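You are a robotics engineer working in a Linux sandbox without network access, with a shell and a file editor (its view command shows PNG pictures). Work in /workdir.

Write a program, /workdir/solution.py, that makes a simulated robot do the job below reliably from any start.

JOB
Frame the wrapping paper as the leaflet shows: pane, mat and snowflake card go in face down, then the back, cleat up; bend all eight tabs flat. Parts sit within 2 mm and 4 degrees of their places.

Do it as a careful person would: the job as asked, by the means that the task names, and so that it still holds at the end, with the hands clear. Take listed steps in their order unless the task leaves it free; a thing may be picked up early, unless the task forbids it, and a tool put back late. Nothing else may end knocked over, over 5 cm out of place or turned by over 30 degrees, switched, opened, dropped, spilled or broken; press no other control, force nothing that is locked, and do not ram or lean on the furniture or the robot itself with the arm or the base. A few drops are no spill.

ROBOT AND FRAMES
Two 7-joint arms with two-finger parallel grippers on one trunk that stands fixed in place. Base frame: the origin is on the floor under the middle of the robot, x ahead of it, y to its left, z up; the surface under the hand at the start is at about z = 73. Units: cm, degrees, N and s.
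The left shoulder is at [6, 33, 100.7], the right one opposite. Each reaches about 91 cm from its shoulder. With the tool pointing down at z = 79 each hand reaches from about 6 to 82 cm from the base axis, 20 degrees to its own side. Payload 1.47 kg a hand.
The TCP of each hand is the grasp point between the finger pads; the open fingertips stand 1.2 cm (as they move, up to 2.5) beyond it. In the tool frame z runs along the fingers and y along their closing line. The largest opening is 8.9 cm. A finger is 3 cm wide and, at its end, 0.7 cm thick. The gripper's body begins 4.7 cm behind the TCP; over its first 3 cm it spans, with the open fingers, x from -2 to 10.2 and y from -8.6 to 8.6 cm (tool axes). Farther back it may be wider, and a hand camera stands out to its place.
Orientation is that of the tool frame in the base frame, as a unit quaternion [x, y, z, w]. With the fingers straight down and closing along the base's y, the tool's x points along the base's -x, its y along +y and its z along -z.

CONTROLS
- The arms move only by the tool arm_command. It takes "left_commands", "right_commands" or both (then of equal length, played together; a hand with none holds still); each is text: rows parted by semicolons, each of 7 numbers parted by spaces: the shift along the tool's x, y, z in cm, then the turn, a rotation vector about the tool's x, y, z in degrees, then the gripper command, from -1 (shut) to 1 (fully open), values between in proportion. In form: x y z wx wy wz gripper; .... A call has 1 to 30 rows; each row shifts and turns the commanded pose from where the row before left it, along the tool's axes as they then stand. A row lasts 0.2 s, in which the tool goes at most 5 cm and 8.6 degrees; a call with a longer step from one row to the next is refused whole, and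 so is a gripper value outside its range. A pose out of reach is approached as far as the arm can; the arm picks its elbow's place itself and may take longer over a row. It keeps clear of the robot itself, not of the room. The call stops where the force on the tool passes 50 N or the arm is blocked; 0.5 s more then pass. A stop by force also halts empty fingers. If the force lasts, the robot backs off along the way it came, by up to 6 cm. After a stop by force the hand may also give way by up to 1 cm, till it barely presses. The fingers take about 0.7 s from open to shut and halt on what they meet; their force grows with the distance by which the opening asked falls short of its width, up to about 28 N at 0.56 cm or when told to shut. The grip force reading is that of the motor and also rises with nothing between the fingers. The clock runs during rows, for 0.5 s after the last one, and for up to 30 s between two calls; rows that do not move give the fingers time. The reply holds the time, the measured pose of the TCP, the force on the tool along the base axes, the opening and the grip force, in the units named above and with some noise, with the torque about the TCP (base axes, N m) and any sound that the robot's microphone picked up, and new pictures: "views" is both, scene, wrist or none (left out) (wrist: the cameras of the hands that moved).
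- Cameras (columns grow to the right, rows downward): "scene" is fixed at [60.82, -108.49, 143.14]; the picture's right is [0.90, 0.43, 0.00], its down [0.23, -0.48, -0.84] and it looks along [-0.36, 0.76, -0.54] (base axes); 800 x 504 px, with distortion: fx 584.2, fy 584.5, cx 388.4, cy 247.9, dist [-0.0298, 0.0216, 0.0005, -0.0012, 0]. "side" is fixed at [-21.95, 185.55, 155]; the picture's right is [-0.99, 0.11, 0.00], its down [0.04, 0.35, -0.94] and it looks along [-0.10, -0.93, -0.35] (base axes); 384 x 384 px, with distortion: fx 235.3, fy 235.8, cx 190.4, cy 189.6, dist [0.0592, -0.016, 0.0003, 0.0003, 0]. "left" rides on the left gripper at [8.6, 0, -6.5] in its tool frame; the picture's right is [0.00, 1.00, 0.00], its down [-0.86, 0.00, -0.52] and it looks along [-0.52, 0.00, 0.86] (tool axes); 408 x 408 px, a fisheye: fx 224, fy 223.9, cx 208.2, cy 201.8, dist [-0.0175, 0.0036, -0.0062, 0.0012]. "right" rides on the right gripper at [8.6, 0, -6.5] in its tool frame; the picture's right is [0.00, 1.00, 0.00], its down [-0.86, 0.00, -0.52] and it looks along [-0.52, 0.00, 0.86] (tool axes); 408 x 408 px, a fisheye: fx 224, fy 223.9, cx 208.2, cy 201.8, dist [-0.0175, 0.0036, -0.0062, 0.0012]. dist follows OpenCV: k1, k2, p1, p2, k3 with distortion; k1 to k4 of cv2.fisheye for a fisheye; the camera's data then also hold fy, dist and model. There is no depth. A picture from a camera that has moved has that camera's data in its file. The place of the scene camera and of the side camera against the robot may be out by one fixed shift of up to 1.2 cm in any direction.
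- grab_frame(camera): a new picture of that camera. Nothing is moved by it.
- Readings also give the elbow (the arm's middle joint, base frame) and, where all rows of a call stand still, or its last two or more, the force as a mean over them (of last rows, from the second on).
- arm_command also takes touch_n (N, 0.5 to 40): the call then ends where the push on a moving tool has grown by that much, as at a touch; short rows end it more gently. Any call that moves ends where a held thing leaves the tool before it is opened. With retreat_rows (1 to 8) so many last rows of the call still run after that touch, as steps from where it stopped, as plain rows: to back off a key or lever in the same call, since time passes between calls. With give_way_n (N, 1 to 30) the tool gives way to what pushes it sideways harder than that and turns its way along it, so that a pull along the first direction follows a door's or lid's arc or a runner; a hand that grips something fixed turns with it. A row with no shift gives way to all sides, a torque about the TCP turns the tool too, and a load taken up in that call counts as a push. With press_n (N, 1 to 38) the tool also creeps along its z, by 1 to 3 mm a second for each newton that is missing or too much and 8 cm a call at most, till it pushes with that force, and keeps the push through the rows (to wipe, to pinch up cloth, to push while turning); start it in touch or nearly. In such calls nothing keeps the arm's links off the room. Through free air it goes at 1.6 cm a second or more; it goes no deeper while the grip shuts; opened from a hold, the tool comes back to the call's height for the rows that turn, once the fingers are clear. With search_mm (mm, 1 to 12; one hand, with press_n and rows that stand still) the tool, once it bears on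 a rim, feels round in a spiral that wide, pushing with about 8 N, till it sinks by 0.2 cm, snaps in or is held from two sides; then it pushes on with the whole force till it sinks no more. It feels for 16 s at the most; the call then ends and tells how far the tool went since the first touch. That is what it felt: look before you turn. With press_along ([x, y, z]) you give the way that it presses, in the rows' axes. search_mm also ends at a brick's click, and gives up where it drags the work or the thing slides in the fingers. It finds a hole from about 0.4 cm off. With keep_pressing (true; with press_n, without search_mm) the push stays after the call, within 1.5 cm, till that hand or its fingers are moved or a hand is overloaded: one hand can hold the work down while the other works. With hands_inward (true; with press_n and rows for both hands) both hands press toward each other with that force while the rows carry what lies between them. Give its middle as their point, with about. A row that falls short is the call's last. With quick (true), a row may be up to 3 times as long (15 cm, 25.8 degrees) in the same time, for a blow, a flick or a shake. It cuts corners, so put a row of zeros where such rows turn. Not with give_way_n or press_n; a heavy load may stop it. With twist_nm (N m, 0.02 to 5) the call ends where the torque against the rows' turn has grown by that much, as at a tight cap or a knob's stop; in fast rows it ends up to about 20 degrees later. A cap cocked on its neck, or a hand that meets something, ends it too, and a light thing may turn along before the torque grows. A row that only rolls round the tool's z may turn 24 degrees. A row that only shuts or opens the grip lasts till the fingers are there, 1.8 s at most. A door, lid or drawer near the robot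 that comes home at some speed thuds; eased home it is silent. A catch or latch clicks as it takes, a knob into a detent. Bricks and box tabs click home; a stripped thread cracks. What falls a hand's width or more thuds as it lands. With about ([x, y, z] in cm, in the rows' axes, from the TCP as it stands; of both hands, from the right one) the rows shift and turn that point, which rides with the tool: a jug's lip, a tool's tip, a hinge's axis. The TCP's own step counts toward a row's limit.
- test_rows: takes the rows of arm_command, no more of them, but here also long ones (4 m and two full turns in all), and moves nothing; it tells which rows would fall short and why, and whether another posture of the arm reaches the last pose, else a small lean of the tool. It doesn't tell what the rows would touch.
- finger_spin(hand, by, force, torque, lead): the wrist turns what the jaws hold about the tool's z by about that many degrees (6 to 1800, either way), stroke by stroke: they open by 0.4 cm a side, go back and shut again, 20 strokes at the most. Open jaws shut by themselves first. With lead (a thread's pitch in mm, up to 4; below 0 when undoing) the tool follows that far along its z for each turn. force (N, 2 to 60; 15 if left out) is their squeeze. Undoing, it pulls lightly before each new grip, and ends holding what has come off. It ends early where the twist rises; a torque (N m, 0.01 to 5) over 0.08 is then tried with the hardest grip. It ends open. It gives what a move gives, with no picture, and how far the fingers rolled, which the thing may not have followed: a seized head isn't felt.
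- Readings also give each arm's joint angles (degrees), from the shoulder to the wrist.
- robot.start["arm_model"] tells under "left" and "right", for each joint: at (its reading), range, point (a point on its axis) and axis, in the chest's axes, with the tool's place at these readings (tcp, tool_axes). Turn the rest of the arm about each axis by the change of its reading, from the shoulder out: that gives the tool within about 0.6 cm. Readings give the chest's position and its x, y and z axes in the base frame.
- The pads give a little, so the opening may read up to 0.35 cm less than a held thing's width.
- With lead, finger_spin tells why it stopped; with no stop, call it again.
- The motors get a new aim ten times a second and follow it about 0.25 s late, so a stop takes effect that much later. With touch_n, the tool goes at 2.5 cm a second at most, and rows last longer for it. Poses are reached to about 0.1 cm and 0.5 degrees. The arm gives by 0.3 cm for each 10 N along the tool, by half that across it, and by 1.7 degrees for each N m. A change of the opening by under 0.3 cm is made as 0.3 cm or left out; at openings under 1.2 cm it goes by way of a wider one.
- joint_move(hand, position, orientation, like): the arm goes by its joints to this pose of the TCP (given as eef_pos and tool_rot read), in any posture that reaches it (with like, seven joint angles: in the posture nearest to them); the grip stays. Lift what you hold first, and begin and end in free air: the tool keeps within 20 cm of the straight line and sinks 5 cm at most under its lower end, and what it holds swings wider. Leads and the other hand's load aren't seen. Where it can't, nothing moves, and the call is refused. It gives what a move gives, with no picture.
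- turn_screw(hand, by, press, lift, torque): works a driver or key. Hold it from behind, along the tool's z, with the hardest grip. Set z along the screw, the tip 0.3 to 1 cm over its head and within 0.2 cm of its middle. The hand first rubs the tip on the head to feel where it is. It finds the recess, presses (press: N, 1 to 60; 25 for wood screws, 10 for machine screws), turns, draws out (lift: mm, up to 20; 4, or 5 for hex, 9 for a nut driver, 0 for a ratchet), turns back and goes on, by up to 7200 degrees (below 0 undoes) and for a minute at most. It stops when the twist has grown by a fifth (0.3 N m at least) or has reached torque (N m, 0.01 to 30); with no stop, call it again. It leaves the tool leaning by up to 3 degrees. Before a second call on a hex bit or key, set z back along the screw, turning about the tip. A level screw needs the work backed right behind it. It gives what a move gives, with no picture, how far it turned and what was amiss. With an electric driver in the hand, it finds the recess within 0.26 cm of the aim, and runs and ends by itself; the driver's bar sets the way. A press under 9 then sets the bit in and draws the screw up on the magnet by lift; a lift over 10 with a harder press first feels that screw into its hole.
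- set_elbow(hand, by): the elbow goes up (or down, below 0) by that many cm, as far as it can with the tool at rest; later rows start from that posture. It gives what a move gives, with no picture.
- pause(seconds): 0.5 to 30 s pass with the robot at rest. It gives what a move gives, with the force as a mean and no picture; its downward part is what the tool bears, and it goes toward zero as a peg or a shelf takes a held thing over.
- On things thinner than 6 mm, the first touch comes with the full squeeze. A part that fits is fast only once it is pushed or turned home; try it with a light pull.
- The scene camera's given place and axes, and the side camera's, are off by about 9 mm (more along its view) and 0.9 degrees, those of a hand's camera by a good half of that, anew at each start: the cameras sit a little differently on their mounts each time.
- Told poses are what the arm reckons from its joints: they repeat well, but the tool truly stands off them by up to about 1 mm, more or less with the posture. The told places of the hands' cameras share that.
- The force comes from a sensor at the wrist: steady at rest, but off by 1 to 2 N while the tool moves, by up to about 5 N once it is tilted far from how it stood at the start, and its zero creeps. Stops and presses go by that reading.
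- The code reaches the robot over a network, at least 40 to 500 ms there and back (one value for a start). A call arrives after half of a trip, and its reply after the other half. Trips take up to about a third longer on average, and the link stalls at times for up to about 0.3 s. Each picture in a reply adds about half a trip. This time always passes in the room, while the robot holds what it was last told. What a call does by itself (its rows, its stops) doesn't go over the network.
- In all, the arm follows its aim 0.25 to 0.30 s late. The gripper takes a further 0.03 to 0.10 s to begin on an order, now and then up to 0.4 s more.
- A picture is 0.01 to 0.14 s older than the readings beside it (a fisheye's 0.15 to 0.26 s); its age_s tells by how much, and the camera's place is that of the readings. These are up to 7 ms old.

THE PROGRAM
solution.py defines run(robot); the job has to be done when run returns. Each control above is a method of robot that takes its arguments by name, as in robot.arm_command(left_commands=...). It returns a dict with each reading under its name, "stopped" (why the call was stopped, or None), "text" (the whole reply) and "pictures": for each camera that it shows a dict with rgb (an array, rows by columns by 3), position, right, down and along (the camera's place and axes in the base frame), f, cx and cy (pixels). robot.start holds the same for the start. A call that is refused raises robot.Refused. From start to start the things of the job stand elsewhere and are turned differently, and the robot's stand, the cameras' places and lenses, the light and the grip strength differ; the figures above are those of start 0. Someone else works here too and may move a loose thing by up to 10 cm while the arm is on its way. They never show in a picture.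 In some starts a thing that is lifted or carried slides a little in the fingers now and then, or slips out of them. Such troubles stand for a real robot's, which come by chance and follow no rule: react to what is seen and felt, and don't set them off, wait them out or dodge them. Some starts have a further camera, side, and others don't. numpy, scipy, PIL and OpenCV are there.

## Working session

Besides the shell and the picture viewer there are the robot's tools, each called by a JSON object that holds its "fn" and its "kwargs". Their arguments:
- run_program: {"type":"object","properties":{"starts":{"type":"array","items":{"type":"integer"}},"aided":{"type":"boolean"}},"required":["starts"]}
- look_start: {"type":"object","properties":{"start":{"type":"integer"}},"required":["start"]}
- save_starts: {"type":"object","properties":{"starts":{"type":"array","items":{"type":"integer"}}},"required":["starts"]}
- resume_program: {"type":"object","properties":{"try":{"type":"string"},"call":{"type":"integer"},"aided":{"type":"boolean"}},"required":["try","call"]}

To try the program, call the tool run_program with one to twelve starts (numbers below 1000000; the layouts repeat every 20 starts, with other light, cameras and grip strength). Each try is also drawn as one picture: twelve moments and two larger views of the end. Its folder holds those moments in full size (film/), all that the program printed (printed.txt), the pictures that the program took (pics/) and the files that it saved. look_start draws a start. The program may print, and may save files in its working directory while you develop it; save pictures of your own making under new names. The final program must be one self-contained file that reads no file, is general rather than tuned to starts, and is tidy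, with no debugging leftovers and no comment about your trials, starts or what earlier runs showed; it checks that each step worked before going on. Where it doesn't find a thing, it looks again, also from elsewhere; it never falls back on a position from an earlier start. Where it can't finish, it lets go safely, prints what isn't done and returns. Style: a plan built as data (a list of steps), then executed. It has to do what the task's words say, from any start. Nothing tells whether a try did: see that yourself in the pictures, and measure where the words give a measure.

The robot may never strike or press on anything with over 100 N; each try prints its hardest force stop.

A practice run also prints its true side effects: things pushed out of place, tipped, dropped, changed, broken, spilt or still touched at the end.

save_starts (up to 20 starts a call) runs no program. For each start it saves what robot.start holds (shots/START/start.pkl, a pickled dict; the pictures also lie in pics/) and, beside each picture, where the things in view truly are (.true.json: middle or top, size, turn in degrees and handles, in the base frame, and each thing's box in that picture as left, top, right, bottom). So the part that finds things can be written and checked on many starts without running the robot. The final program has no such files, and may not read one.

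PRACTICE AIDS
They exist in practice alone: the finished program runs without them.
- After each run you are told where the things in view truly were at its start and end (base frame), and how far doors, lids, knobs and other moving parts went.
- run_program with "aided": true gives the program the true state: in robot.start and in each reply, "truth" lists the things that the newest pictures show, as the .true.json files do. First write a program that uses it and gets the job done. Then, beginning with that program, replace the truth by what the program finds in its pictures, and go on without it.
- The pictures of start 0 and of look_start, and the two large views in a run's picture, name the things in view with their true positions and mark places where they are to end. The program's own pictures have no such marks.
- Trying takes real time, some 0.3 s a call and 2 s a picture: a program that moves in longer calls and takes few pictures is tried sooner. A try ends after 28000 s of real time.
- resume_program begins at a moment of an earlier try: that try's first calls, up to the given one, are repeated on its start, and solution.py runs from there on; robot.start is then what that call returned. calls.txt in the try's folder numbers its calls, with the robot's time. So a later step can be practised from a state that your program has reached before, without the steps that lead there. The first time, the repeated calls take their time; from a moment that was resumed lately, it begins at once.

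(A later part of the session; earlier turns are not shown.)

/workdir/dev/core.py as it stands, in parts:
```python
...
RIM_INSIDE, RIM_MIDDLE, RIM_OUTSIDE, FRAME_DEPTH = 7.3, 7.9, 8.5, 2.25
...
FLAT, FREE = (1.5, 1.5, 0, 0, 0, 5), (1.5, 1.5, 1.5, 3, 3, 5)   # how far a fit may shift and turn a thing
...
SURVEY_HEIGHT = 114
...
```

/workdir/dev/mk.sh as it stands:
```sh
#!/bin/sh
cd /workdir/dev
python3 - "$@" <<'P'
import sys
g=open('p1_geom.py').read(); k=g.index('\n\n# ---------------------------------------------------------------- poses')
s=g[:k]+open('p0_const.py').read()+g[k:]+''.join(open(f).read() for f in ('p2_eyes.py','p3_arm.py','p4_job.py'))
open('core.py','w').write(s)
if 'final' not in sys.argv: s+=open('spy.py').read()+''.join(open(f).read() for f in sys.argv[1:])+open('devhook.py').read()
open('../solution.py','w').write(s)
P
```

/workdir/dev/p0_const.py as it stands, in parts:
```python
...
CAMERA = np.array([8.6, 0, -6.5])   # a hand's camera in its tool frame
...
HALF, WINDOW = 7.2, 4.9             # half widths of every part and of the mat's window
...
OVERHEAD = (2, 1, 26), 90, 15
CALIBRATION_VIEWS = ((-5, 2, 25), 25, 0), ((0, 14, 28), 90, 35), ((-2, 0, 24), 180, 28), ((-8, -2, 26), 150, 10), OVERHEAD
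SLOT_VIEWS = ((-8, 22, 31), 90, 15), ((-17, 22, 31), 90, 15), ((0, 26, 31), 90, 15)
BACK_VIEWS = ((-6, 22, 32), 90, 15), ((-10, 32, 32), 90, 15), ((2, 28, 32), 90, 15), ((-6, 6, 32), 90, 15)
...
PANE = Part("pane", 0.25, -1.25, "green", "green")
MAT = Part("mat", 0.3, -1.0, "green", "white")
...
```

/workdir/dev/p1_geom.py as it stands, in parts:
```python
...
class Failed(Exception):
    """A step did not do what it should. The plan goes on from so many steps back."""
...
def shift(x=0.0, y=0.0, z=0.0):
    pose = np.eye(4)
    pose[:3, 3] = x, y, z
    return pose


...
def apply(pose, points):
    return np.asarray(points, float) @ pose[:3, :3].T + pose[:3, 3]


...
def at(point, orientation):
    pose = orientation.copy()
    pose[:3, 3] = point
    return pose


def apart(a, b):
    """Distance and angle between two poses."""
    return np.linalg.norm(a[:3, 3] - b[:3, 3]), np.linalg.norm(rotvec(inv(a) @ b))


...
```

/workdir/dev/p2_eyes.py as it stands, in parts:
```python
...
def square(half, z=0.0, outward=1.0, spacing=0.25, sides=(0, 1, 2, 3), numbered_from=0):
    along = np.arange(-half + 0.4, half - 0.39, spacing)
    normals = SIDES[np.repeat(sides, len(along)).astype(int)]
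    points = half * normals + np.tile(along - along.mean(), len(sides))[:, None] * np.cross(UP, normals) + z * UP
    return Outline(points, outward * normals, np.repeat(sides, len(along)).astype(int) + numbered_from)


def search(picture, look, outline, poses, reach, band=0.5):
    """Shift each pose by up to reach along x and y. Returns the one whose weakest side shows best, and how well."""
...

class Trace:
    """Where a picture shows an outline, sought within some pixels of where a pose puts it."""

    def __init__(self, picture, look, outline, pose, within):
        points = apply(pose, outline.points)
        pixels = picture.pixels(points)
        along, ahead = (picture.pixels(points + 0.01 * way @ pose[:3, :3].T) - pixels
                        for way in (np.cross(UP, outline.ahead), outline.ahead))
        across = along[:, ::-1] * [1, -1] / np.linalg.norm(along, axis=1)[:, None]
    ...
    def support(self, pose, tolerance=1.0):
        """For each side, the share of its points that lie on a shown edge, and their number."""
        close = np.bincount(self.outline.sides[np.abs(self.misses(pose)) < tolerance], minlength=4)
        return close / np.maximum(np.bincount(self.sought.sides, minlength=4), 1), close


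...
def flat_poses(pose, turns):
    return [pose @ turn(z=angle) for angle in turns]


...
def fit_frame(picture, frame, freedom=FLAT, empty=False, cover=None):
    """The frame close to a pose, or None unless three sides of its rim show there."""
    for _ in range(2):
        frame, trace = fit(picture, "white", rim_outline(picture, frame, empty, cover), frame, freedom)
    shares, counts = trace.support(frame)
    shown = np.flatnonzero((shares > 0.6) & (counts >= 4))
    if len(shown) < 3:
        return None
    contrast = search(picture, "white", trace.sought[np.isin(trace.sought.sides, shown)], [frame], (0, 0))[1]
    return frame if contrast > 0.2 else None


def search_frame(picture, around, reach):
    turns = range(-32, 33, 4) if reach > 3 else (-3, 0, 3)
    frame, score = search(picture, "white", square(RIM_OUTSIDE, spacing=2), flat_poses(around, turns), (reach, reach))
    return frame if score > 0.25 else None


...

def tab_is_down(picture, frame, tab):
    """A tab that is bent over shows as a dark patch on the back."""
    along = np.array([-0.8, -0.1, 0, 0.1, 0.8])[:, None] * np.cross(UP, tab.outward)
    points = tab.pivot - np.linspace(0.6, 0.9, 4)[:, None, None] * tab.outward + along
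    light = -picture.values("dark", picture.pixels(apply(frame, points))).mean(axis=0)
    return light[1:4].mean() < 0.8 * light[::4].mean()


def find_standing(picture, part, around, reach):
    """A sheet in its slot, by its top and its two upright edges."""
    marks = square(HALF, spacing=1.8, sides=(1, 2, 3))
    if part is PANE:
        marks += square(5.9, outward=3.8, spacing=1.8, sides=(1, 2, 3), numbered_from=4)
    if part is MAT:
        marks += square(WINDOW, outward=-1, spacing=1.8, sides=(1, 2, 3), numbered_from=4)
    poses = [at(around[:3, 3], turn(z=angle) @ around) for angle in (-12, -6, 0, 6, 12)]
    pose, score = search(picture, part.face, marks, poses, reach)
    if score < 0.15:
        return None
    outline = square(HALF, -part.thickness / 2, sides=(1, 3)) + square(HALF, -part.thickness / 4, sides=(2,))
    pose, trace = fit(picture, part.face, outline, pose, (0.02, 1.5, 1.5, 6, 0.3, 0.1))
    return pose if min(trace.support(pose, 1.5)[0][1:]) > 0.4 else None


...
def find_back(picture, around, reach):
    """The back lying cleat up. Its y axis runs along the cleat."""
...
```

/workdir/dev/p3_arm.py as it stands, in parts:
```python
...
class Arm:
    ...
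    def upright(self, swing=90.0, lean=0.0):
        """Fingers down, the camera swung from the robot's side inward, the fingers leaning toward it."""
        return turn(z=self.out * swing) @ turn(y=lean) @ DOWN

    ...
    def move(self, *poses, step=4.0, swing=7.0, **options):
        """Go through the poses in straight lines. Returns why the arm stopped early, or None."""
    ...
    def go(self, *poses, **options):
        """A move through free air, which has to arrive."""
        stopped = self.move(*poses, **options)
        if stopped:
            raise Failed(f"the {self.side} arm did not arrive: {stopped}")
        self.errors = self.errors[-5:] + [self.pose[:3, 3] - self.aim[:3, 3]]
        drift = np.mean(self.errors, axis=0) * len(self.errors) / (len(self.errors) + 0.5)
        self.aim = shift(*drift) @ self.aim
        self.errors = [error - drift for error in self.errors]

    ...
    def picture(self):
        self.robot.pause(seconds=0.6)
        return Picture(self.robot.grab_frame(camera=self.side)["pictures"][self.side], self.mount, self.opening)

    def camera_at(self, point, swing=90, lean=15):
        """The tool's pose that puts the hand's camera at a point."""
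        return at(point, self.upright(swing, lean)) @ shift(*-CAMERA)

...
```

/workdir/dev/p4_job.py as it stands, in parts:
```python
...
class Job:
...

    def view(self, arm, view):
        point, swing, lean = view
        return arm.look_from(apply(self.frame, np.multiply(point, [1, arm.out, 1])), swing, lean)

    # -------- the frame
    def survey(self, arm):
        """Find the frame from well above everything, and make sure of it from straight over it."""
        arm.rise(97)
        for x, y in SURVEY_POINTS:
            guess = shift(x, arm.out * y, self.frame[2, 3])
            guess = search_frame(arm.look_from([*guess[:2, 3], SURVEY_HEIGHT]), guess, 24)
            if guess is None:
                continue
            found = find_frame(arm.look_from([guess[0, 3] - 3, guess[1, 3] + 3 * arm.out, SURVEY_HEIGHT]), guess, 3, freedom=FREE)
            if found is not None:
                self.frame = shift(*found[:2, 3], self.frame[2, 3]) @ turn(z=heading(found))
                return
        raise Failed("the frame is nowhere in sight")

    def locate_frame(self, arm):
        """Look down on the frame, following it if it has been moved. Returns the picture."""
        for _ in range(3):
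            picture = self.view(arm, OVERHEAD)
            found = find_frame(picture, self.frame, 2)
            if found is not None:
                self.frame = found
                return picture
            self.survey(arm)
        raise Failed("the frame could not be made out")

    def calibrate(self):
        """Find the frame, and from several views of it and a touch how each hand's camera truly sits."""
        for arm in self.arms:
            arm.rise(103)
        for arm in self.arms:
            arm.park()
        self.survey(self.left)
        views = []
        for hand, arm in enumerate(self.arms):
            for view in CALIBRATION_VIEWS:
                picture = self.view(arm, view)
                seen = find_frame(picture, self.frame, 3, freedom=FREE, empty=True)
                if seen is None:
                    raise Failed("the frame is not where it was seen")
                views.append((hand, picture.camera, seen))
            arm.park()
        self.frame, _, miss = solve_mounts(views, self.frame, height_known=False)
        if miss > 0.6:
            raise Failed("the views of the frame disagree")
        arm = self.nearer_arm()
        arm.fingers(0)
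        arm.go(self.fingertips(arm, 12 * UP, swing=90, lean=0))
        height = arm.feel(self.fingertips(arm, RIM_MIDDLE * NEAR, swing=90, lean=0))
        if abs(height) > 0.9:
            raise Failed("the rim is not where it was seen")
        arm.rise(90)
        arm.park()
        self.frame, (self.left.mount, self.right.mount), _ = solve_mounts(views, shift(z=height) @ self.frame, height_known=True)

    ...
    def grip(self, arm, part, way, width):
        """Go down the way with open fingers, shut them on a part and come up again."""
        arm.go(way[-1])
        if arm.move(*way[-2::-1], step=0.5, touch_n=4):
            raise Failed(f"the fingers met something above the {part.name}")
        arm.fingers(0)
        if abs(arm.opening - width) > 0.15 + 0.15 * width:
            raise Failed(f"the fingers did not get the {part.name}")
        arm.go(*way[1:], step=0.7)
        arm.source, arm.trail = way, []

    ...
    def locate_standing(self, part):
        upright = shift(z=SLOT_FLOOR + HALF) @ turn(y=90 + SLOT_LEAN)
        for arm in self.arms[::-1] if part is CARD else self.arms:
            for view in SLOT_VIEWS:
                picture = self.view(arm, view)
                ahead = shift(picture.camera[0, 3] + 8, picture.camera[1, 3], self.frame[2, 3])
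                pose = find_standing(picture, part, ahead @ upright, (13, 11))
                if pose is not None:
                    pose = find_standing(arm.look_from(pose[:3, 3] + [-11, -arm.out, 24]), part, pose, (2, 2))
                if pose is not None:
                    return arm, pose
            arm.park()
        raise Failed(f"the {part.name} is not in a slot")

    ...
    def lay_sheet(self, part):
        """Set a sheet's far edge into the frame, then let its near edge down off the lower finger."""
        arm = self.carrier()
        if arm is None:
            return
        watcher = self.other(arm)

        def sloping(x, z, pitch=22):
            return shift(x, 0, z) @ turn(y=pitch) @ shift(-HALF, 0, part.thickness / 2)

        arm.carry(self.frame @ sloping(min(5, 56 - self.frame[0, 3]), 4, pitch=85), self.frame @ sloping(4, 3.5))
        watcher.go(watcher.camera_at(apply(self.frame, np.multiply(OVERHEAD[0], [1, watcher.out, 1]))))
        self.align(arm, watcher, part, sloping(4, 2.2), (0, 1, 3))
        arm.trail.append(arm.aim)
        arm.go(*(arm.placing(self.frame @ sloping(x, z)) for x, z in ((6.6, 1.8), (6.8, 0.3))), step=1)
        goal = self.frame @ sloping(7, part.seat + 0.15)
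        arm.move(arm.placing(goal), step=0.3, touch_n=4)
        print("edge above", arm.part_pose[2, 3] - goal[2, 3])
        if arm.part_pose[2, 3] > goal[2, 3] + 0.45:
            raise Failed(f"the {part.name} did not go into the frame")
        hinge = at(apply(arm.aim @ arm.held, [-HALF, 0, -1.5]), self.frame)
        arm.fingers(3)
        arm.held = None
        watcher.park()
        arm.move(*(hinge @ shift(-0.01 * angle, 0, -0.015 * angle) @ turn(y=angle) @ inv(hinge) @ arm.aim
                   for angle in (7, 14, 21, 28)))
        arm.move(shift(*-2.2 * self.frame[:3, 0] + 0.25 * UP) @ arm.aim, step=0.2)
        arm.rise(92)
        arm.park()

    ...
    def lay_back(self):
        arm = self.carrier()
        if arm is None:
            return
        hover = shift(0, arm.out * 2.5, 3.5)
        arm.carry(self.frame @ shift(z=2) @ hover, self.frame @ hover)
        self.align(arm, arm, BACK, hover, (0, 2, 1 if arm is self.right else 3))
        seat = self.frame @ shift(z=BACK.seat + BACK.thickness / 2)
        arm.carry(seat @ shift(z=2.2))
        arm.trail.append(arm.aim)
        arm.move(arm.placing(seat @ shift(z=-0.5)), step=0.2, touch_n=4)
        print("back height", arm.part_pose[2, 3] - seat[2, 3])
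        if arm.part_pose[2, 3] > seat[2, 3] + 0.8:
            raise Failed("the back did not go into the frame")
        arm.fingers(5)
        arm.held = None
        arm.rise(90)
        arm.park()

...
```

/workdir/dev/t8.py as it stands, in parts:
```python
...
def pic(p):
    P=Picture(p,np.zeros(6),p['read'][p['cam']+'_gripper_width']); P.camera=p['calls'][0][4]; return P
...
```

```bash
cd /workdir/dev; python3 - <<'P'
s=open('p4_job.py').read()
s=s.replace('''    def view(self, arm, view):
        point, swing, lean = view
        return arm.look_from(apply(self.frame, np.multiply(point, [1, arm.out, 1])), swing, lean)
''','''    def aim_camera(self, arm, view):
        point, swing, lean = view
        arm.aim_camera(apply(self.frame, np.multiply(point, [1, arm.out, 1])), swing, lean)

    def view(self, arm, view):
        self.aim_camera(arm, view)
        return arm.picture()
''')
s=s.replace('''        watcher.go(watcher.camera_at(apply(self.frame, np.multiply(OVERHEAD[0], [1, watcher.out, 1]))))
''','''        self.aim_camera(watcher, OVERHEAD)
''')
s=s.replace('''        arm.go(*way[1:], step=0.7)
        arm.source''','''        if arm.move(*way[1:], step=0.7):
            arm.move(way[0], step=0.5, touch_n=4)
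            raise Failed(f"the {part.name} did not come up with the fingers")
        arm.source''')
s=s.replace("seat[2, 3] + 0.8:","seat[2, 3] + 0.28:")
s=s.replace("picture.camera[0, 3] + 8,","picture.camera[0, 3] + 15,")
open('p4_job.py','w').write(s)
s=open('p3_arm.py').read()
a=s.index('    def camera_at')
s=s[:a]+'''    def aim_camera(self, point, swing=90, lean=15):
        self.go(at(point, self.upright(swing, lean)) @ shift(*-CAMERA))

    def look_from(self, point):
        self.aim_camera(point)
        return self.picture()
'''
s=s.replace('''            raise Failed(f"the {self.side} arm did not arrive: {stopped}")
''','''            raise Failed(f"the {self.side} arm did not arrive: {stopped}")
        if self.held is not None and self.opening < 0.1:
            raise Failed(f"the part has slipped out of the {self.side} hand")
''')
open('p3_arm.py','w').write(s)
s=open('p0_const.py').read()
s=s.replace("SLOT_VIEWS = ((-8, 22, 31), 90, 15), ((-17, 22, 31), 90, 15), ((0, 26, 31), 90, 15)","SLOT_VIEWS = ((-16, 22, 31), 90, 15), ((-6, 22, 31), 90, 15), ((-1, 27, 31), 90, 15), ((-21, 18, 31), 90, 15)")
open('p0_const.py','w').write(s)
P
./mk.sh
cat > t15.py <<'P'
from t8 import *
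import collections
R=collections.defaultdict(list); B=[]
for run in sorted(glob.glob('../runs/01[578]*')):
    L=pickle.load(open(run+'/shots.pkl','rb'))
    for i,p in enumerate(L):
        for fn,a,k,r,cam in p.get('calls',[]):
            if fn=='find_standing' and r is not None and a[0]!='card':
                P=pic(p); w=square(WINDOW,outward=-1,spacing=.9,sides=(1,2,3))
                R[a[0],a[2][0]>3].append(round(float(search(P,'green',w,[r],(0,0))[1]),2))
            if fn=='find_back':
                n=find_back(pic(p),shift(*a[0][:2,3],r[2,3]),a[1]); B.append(None if n is None else (round(float(apart(n,r)[0]),2),round(float(apart(n,r)[1]%180),1)))
for k,v in R.items(): print(k,sorted(v))
print(B)
P
python3 t15.py
```

```text
('pane', True) [-0.01, 0.01, 0.01, 0.02, 0.02, 0.03, 0.03, 0.04, 0.05, 0.05, 0.05, 0.05, 0.05, 0.07, 0.07, 0.07]
('pane', False) [-0.0, 0.0, 0.02, 0.03, 0.03, 0.03, 0.03, 0.04, 0.05, 0.05, 0.06, 0.06, 0.06, 0.06, 0.07, 0.07]
('mat', True) [0.7, 0.71, 0.72, 0.75, 0.77, 0.79, 0.8, 0.8, 0.8, 0.8, 0.8, 0.8, 0.8, 0.8]
('mat', False) [0.8, 0.8, 0.8, 0.8, 0.8, 0.8, 0.8, 0.8, 0.8, 0.8, 0.8, 0.8, 0.8, 0.8]
[(0.0, 0.0), (0.0, 180.0), (0.0, 0.0), (0.0, 180.0), (0.0, 0.0), (0.0, 0.0), (0.0, 0.0), (0.0, 180.0), (0.0, 0.0), (0.0, 0.0), (0.0, 0.0), (0.0, 180.0), (0.0, 0.0), (0.0, 180.0), (0.0, 0.0), (0.0, 0.0), (0.0, 0.0), (0.0, 180.0), (0.0, 0.0), (0.0, 180.0), (0.0, 0.0), (0.0, 0.0), (0.0, 0.0), (0.0, 180.0), (0.0, 0.0), (0.0, 0.0)]
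```

```bash
cd /workdir/dev; python3 - <<'P'
s=open('p2_eyes.py').read()
s=s.replace('''    marks = square(HALF, spacing=1.8, sides=(1, 2, 3))
    if part is PANE:
        marks += square(5.9, outward=3.8, spacing=1.8, sides=(1, 2, 3), numbered_from=4)
    if part is MAT:
        marks += square(WINDOW, outward=-1, spacing=1.8, sides=(1, 2, 3), numbered_from=4)
''','''    marks = square(HALF, spacing=1.8, sides=(1, 2, 3))
    window = square(WINDOW, outward=-1, spacing=1.8, sides=(1, 2, 3), numbered_from=4)
    if part is MAT:
        marks += window
    if part is PANE:
        marks += square(5.9, outward=3.8, spacing=1.8, sides=(1, 2, 3), numbered_from=4)   # tinted inside as well
''')
s=s.replace('''    return pose if min(trace.support(pose, 1.5)[0][1:]) > 0.4 else None
''','''    has_window = contrast(picture, part.face, window, pose) > 0.35
    return pose if min(trace.support(pose, 1.5)[0][1:]) > 0.4 and has_window == (part is MAT) else None
''')
s=s.replace('''    contrast = search(picture, "white", trace.sought[np.isin(trace.sought.sides, shown)], [frame], (0, 0))[1]
    return frame if contrast > 0.2 else None''','''    return frame if contrast(picture, "white", trace.sought[np.isin(trace.sought.sides, shown)], frame) > 0.2 else None''')
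s=s.replace('''class Trace:''','''def contrast(picture, look, outline, pose):
    return search(picture, look, outline, [pose], (0, 0))[1]


class Trace:''')
open('p2_eyes.py','w').write(s)
P
./mk.sh; python3 -c "import core"
```

```text
(no output)
```

{"fn": "run_program", "kwargs": {"starts": [104,107]}}

```text
start 104: the program ran to its end; ended at 644 s after 353 calls; force stops 0; side effects: none; picture: runs/019_start104/film.png
truly, at the start (base frame, cm): clear pane middle [40.3, 25.0, 81.5], turned -90.0 degrees; green window mat middle [55.3, 25.0, 81.5], turned -90.0 degrees; snowflake paper card middle [57.3, -21.0, 81.5], turned -90.0 degrees; cleated frame back middle [37.7, -23.6, 74.7], turned -14.0 degrees; white picture frame middle [47.4, 2.0, 75.0], turned -90.0 degrees; picture project board middle [55.4, 2.0, 75.1], turned -90.0 degrees; picture leaflet middle [72.5, 2.0, 87.2], turned -90.0 degrees; peppermint box middle [33.0, 53.0, 74.4], turned -180.0 degrees; shirt gift box middle [55.2, 51.5, 74.7], turned -90.0 degrees; folded green t-shirt middle [58.3, 51.6, 74.4], turned -90.0 degrees
truly, at the end (base frame, cm): clear pane middle [48.6, 2.1, 75.0], turned -90.0 degrees; green window mat middle [48.7, 2.1, 75.3], turned -90.0 degrees; snowflake paper card middle [48.6, 2.0, 75.6], turned -90.0 degrees; cleated frame back middle [48.5, 2.0, 76.6], turned 90.0 degrees; peppermint box middle [33.0, 53.0, 74.4], turned -180.0 degrees; shirt gift box middle [55.2, 51.5, 74.7], turned -90.0 degrees; folded green t-shirt middle [58.3, 51.6, 74.4], turned -90.0 degrees; lower right white frame tab middle [45.0, -4.8, 76.1], turned to -0.0 degrees (shut 0.0, open 100.0); upper right white frame tab middle [52.2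, -4.8, 76.1], turned to -0.0 degrees (shut 0.0, open 100.0); near right white frame tab middle [41.8, -1.6, 76.1], turned to -0.0 degrees (shut 0.0, open 100.0); far left white frame tab middle [55.3, 5.6, 76.1], turned to 0.5 degrees (shut 0.0, open 100.0)
truly, parts that move: upper right white frame tab turns from 0 (shut) to 100 (open) degrees: 95 at the start, -0 to 95 on the way, -0 at the end; near right white frame tab turns from 0 (shut) to 100 (open) degrees: 95 at the start, -0 to 95 on the way, -0 at the end; lower right white frame tab turns from 0 (shut) to 100 (open) degrees: 95 at the start, -0 to 95 on the way, -0 at the end; far left white frame tab turns from 0 (shut) to 100 (open) degrees: 95 at the start, 0.5 to 95 on the way, 0.5 at the end; upper left white frame tab turns from 0 (shut) to 100 (open) degrees: 95 at the start, -0 to 95 on the way, -0 at the end; far right white frame tab turns from 0 (shut) to 100 (open) degrees: 95 at the start, 0.9 to 95 on the way, 0.9 at the end; near left white frame tab turns from 0 (shut) to 100 (open) degrees: 95 at the start, -0 to 95 on the way, -0 at the end; lower left white frame tab turns from 0 (shut) to 100 (open) degrees: 95 at the start, -0 to 95 on the way, -0 at the end

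start 107: the program ran to its end; ended at 945 s after 477 calls; force stops 0; side effects: none; picture: runs/019_start107/film.png
truly, at the start (base frame, cm): clear pane middle [35.3, 25.0, 81.5], turned -90.0 degrees; green window mat middle [50.3, 25.0, 81.5], turned -90.0 degrees; snowflake paper card middle [52.3, -21.0, 81.5], turned -90.0 degrees; cleated frame back middle [37.9, -23.3, 74.7], turned 87.0 degrees; lower left white frame tab middle [38.8, 9.4, 76.7], turned to 95.0 degrees (shut 0.0, open 100.0); white picture frame middle [42.4, 2.0, 75.0], turned -90.0 degrees; picture project board middle [50.4, 2.0, 75.1], turned -90.0 degrees; picture leaflet middle [67.5, 2.0, 87.2], turned -90.0 degrees
truly, at the end (base frame, cm): clear pane middle [43.6, 2.0, 75.0], turned -90.0 degrees; green window mat middle [43.6, 2.1, 75.3], turned -90.0 degrees; snowflake paper card middle [43.6, 2.0, 75.6], turned -90.0 degrees; cleated frame back middle [43.5, 1.9, 76.6], turned 90.0 degrees; peppermint box middle [28.0, 53.0, 74.4], turned -180.0 degrees; shirt gift box middle [50.2, 51.5, 74.7], turned -90.0 degrees; lower left white frame tab middle [39.9, 8.8, 76.1], turned to -0.0 degrees (shut 0.0, open 100.0); folded green t-shirt middle [53.3, 51.6, 74.4], turned -90.0 degrees; near left white frame tab middle [36.7, 5.6, 76.1], turned to -0.0 degrees (shut 0.0, open 100.0); lower right white frame tab middle [39.9, -4.8, 76.1], turned to -0.0 degrees (shut 0.0, open 100.0); upper right white frame tab middle [47.1, -4.8, 76.1], turned to -0.0 degrees (shut 0.0, open 100.0); far left white frame tab middle [50.3, 5.6, 76.1], turned to 0.2 degrees (shut 0.0, open 100.0); near right white frame tab middle [36.7, -1.6, 76.1], turned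 to -0.0 degrees (shut 0.0, open 100.0); white picture frame middle [43.5, 2.0, 75.0], turned -90.0 degrees
truly, parts that move: lower left white frame tab turns from 0 (shut) to 100 (open) degrees: 95 at the start, -0 to 95 on the way, -0 at the end; upper right white frame tab turns from 0 (shut) to 100 (open) degrees: 95 at the start, -0 to 95 on the way, -0 at the end; lower right white frame tab turns from 0 (shut) to 100 (open) degrees: 95 at the start, -0 to 95 on the way, -0 at the end; upper left white frame tab turns from 0 (shut) to 100 (open) degrees: 95 at the start, -0 to 95 on the way, -0 at the end; far left white frame tab turns from 0 (shut) to 100 (open) degrees: 95 at the start, 0.2 to 95 on the way, 0.2 at the end; far right white frame tab turns from 0 (shut) to 100 (open) degrees: 95 at the start, 0 to 95 on the way, -0 at the end; near left white frame tab turns from 0 (shut) to 100 (open) degrees: 95 at the start, -0 to 95 on the way, -0 at the end; near right white frame tab turns from 0 (shut) to 100 (open) degrees: 95 at the start, -0 to 95 on the way, -0 at the end
```

```bash
cd /workdir/dev; for d in ../runs/019*; do echo == $d; grep -E "PRINT|EXC|NONE|Error|REFUSED" $d/moves.txt | sed 's/  # //; s/PRINT //' | cut -c1-170 | tr '\n' '|'; echo; done
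```

```text
== ../runs/019_start104
edge above -0.03|seat pane 0.02 0.01 -0.01 -0.02|edge above 0.06|seat mat 0.01 -0.01 0.00 -0.01|find_standing card NONE 0.1s|edge above -0.04|seat card 0.01 -0.04 -0.04 -0.05|back height 0.04|seat back 0.02 -0.04 -0.06 -0.07|held frame True|level 0.01|tab height 0.08|tab height 0.04|tab height 0.04|tab height 0.04|held frame True|level -0.06|tab height 0.06|tab height 0.07|tab height 0.05|tab height 0.05|Done: all four parts lie in the frame and the eight tabs are flat.|
== ../runs/019_start107
search_frame frame NONE 0.0s|Could not find the frame: the frame is not where it was seen|search_frame frame NONE 0.0s|Could not find the frame: the frame is not where it was seen|search_frame frame NONE 0.0s|Could not find the frame: the frame is not where it was seen|edge above 0.05|seat pane -0.03 -0.06 -0.06 -0.03|edge above 0.02|seat mat -0.04 -0.05 -0.04 -0.00|find_standing card NONE 0.1s|edge above -0.01|seat card -0.02 -0.07 -0.08 -0.05|back height 0.04|seat back -0.01 -0.11 -0.12 -0.11|held frame True|level -0.08|tab height 0.08|tab height 0.04|tab height 0.05|tab height 0.02|held frame True|level -0.12|tab height 0.10|tab height 0.08|tab height 0.09|tab height 0.09|Done: all four parts lie in the frame and the eight tabs are flat.|
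```

```bash
cd /workdir/dev; grep -E "PIC|  #" ../runs/019_start107/moves.txt | head -48 | cut -c1-110 | paste -sd' ' | sed 's/ [0-9]* PIC/\nPIC/g; s/  # //g; s/ [0-9.]*s//g' | cut -c1-150
```

```text
6 PIC 0 left earch_frame frame [42.0, 2.5, 76.0] h-0.00
PIC 1 left earch_frame frame [42.0, 2.5, 76.0] h-0.00 fit_frame frame [41.96, 2.45, 75.48] h0.03
PIC 2 left earch_frame frame [42.96, 2.45, 76.0] h0.03 fit_frame frame [42.78, 2.6, 75.57] h0.16
PIC 3 left earch_frame frame [41.96, 2.45, 76.0] h0.03 fit_frame frame [42.02, 2.2, 75.44] h-0.24
PIC 4 left earch_frame frame [41.96, 1.95, 76.0] h0.03 fit_frame frame [42.18, 1.74, 75.49] h-0.07
PIC 5 left earch_frame frame [41.96, 1.95, 76.0] h0.03 fit_frame frame [41.87, 1.99, 75.48] h0.06
PIC 6 left earch_frame frame [41.96, 2.45, 76.0] h0.03 fit_frame frame [42.06, 2.45, 75.52] h0.01
PIC 7 right earch_frame frame [41.96, 2.95, 76.0] h0.03 fit_frame frame [41.99, 2.85, 76.89] h-0.14
PIC 8 right earch_frame frame [42.96, 2.95, 76.0] h0.03 fit_frame frame [42.96, 2.32, 77.21] h-0.30
PIC 9 right earch_frame frame NONE PRINT Could not find the frame: the frame is not where it waseen
PIC 10 left earch_frame frame [42.0, 2.5, 76.0] h-0.00
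PIC 11 left earch_frame frame [42.0, 2.5, 76.0] h-0.00 fit_frame frame [41.97, 2.39, 75.39] h0.03
PIC 12 left earch_frame frame [42.47, 2.89, 76.0] h0.03 fit_frame frame [42.76, 2.63, 75.56] h0.17
PIC 13 left earch_frame frame [41.97, 2.39, 76.0] h0.03 fit_frame frame [42.03, 2.23, 75.43] h-0.17
PIC 14 left earch_frame frame [41.97, 1.89, 76.0] h0.03 fit_frame frame [42.17, 1.79, 75.48] h-0.21
PIC 15 left earch_frame frame [41.47, 1.89, 76.0] h0.03 fit_frame frame [41.86, 2.01, 75.46] h0.07
PIC 16 left earch_frame frame [41.97, 2.39, 76.0] h0.03
```

```bash
cd /workdir/dev; python3 - <<'P'
s=open('p2_eyes.py').read()
a=s.index('def search_frame'); b=s.index('def tab_is_down')
s=s[:a]+'''def search_frame(picture, around, reach, heights=(0,)):
    turns = range(-32, 33, 4) if reach > 3 else (-3, 0, 3)
    poses = [pose for z in heights for pose in flat_poses(shift(z=z) @ around, turns)]
    frame, score = search(picture, "white", square(RIM_OUTSIDE, spacing=2), poses, (reach, reach))
    return frame if score > 0.25 else None


def find_frame(picture, around):
    """The frame near a pose whose height is right."""
    frame = search_frame(picture, around, 2)
    return None if frame is None else fit_frame(picture, frame)


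def sight_frame(picture, around, empty=False):
    """The frame near a pose, as a camera with an unknown mount sees it."""
    frame = search_frame(picture, around, 3, heights=np.arange(-3, 3.1, 0.75))
    return None if frame is None else fit_frame(picture, frame, FREE, empty)


'''+s[b:]
open('p2_eyes.py','w').write(s)
s=open('p4_job.py').read()
s=s.replace("guess, 24)\n","guess, 24, heights=(-2, -0.7, 0.7, 2))\n")
s=s.replace("find_frame(arm.look_from([guess[0, 3] - 3, guess[1, 3] + 3 * arm.out, SURVEY_HEIGHT]), guess, 3, freedom=FREE)","sight_frame(arm.look_from([guess[0, 3] - 3, guess[1, 3] + 3 * arm.out, SURVEY_HEIGHT]), guess)")
s=s.replace("find_frame(picture, self.frame, 2)","find_frame(picture, self.frame)")
s=s.replace("find_frame(picture, self.frame, 3, freedom=FREE, empty=True)","sight_frame(picture, self.frame, empty=True)")
open('p4_job.py','w').write(s)
P
./mk.sh; cat > t16.py <<'P'
from t8 import *
import core,time
sc=[]; real=core.search
def spy(*a,**k):
    r=real(*a,**k); sc.append(round(float(r[1]),2)); return r
core.search=spy
A=[];B=[]
for run in sorted(glob.glob('../runs/01[5789]*')):
    for i,p in enumerate(pickle.load(open(run+'/shots.pkl','rb'))):
        c=p.get('calls',[])
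        if c and c[0][0]=='search_frame':
            a=c[0][1]; P=pic(p); del sc[:]
            if a[1]==24: t=time.time(); r=search_frame(P,a[0],24,heights=(-2,-.7,.7,2)); A.append((sc[0],round(float(apart(r,c[0][3])[0]),1))); T=time.time()-t
            if a[1]==3: r=sight_frame(P,a[0],empty=True); B.append((sc[0],r is not None,run[-8:],i))
print(sorted(A)[:5],max(a[1] for a in A),T); print(len(B),sorted(B)[:4],[b for b in B if not b[1]])
P
python3 t16.py; grep -h mounts ../runs/01[5789]*/moves.txt | awk 'NR%2==0' | grep -oE '\[\[.*' | cut -c1-100
```

```text
[(0.69, 0.9), (0.74, 0.7), (0.74, 0.9), (0.74, 0.9), (0.75, 2.3)] 2.3 3.7836012840270996
209 [(0.56, True, '_start51', 9), (0.56, True, '_start57', 4), (0.58, True, '_start23', 9), (0.58, True, '_start48', 4)] []
[[-0.24, -0.51, 0.58, -0.25, -0.1, 0.29], [0.15, 0.66, 0.22, -0.31, 0.24, 0.04]] miss 0.19
[[0.36, 0.25, 0.33, -0.06, 0.49, 0.41], [0.31, 0.24, 0.07, -0.28, -0.19, 0.25]] miss 0.25
[[0.73, -0.26, -0.86, 0.33, 0.63, 0.38], [-0.26, 0.29, -0.67, -0.05, 0.17, -0.45]] miss 0.19
[[-0.11, -0.01, -0.05, -0.25, -0.08, 0.04], [-0.2, -0.29, -1.47, 0.21, -0.33, 0.53]] miss 0.13
[[0.0, 0.11, -0.45, 0.06, -0.06, -0.17], [-0.45, -0.01, 0.54, -0.14, -0.29, -0.12]] miss 0.26
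[[0.14, -0.28, -0.54, -0.17, 0.67, -0.15], [-0.23, -0.73, 0.33, -0.01, 0.28, 0.32]] miss 0.15
[[0.11, -0.12, -0.76, 0.38, -0.29, -0.42], [-0.34, 0.16, 0.32, -0.72, 0.57, 0.12]] miss 0.23
[[-0.21, 0.21, 0.57, 0.13, 0.12, 0.37], [-0.13, 0.16, -0.19, 0.35, -0.48, -0.03]] miss 0.24
[[0.01, 0.16, -0.42, 0.15, -0.01, -0.29], [-0.47, -0.0, 0.52, -0.17, -0.22, -0.26]] miss 0.23
[[-0.22, 0.19, 0.56, 0.1, 0.18, 0.21], [-0.12, 0.17, -0.21, 0.34, -0.48, -0.15]] miss 0.20
[[-0.45, 0.24, 0.25, 0.37, 0.4, 0.24], [0.04, -0.05, -0.71, -0.15, 0.06, -0.03]] miss 0.18
[[0.0, 0.3, 0.12, -0.17, 0.2, 0.04], [0.25, -0.13, -0.63, -0.01, 0.18, -0.02]] miss 0.19
[[0.35, -0.12, -0.8, 0.24, -0.06, -0.11], [-0.05, 0.47, -0.12, -0.47, -0.02, 0.26]] miss 0.19
[[-0.14, 0.18, 0.39, 0.31, 0.36, -0.07], [0.01, 0.44, 0.14, -0.41, -0.34, -0.48]] miss 0.14
[[0.01, 0.25, 0.74, -0.33, -0.24, 0.03], [0.11, 0.24, 0.83, 0.25, -0.04, -0.16]] miss 0.14
[[-0.42, 0.11, 0.07, 0.04, -0.03, 0.18], [-0.19, 0.13, -0.83, 0.09, 0.27, -0.43]] miss 0.13
[[0.42, -0.28, 0.08, 0.61, 0.44, -0.23], [-0.08, 0.31, -0.06, 0.19, 0.37, -0.22]] miss 0.15
[[-0.01, -0.14, -0.74, 0.09, -0.65, -0.33], [-0.38, 0.34, 0.98, 0.09, -0.18, -0.43]] miss 0.16
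```

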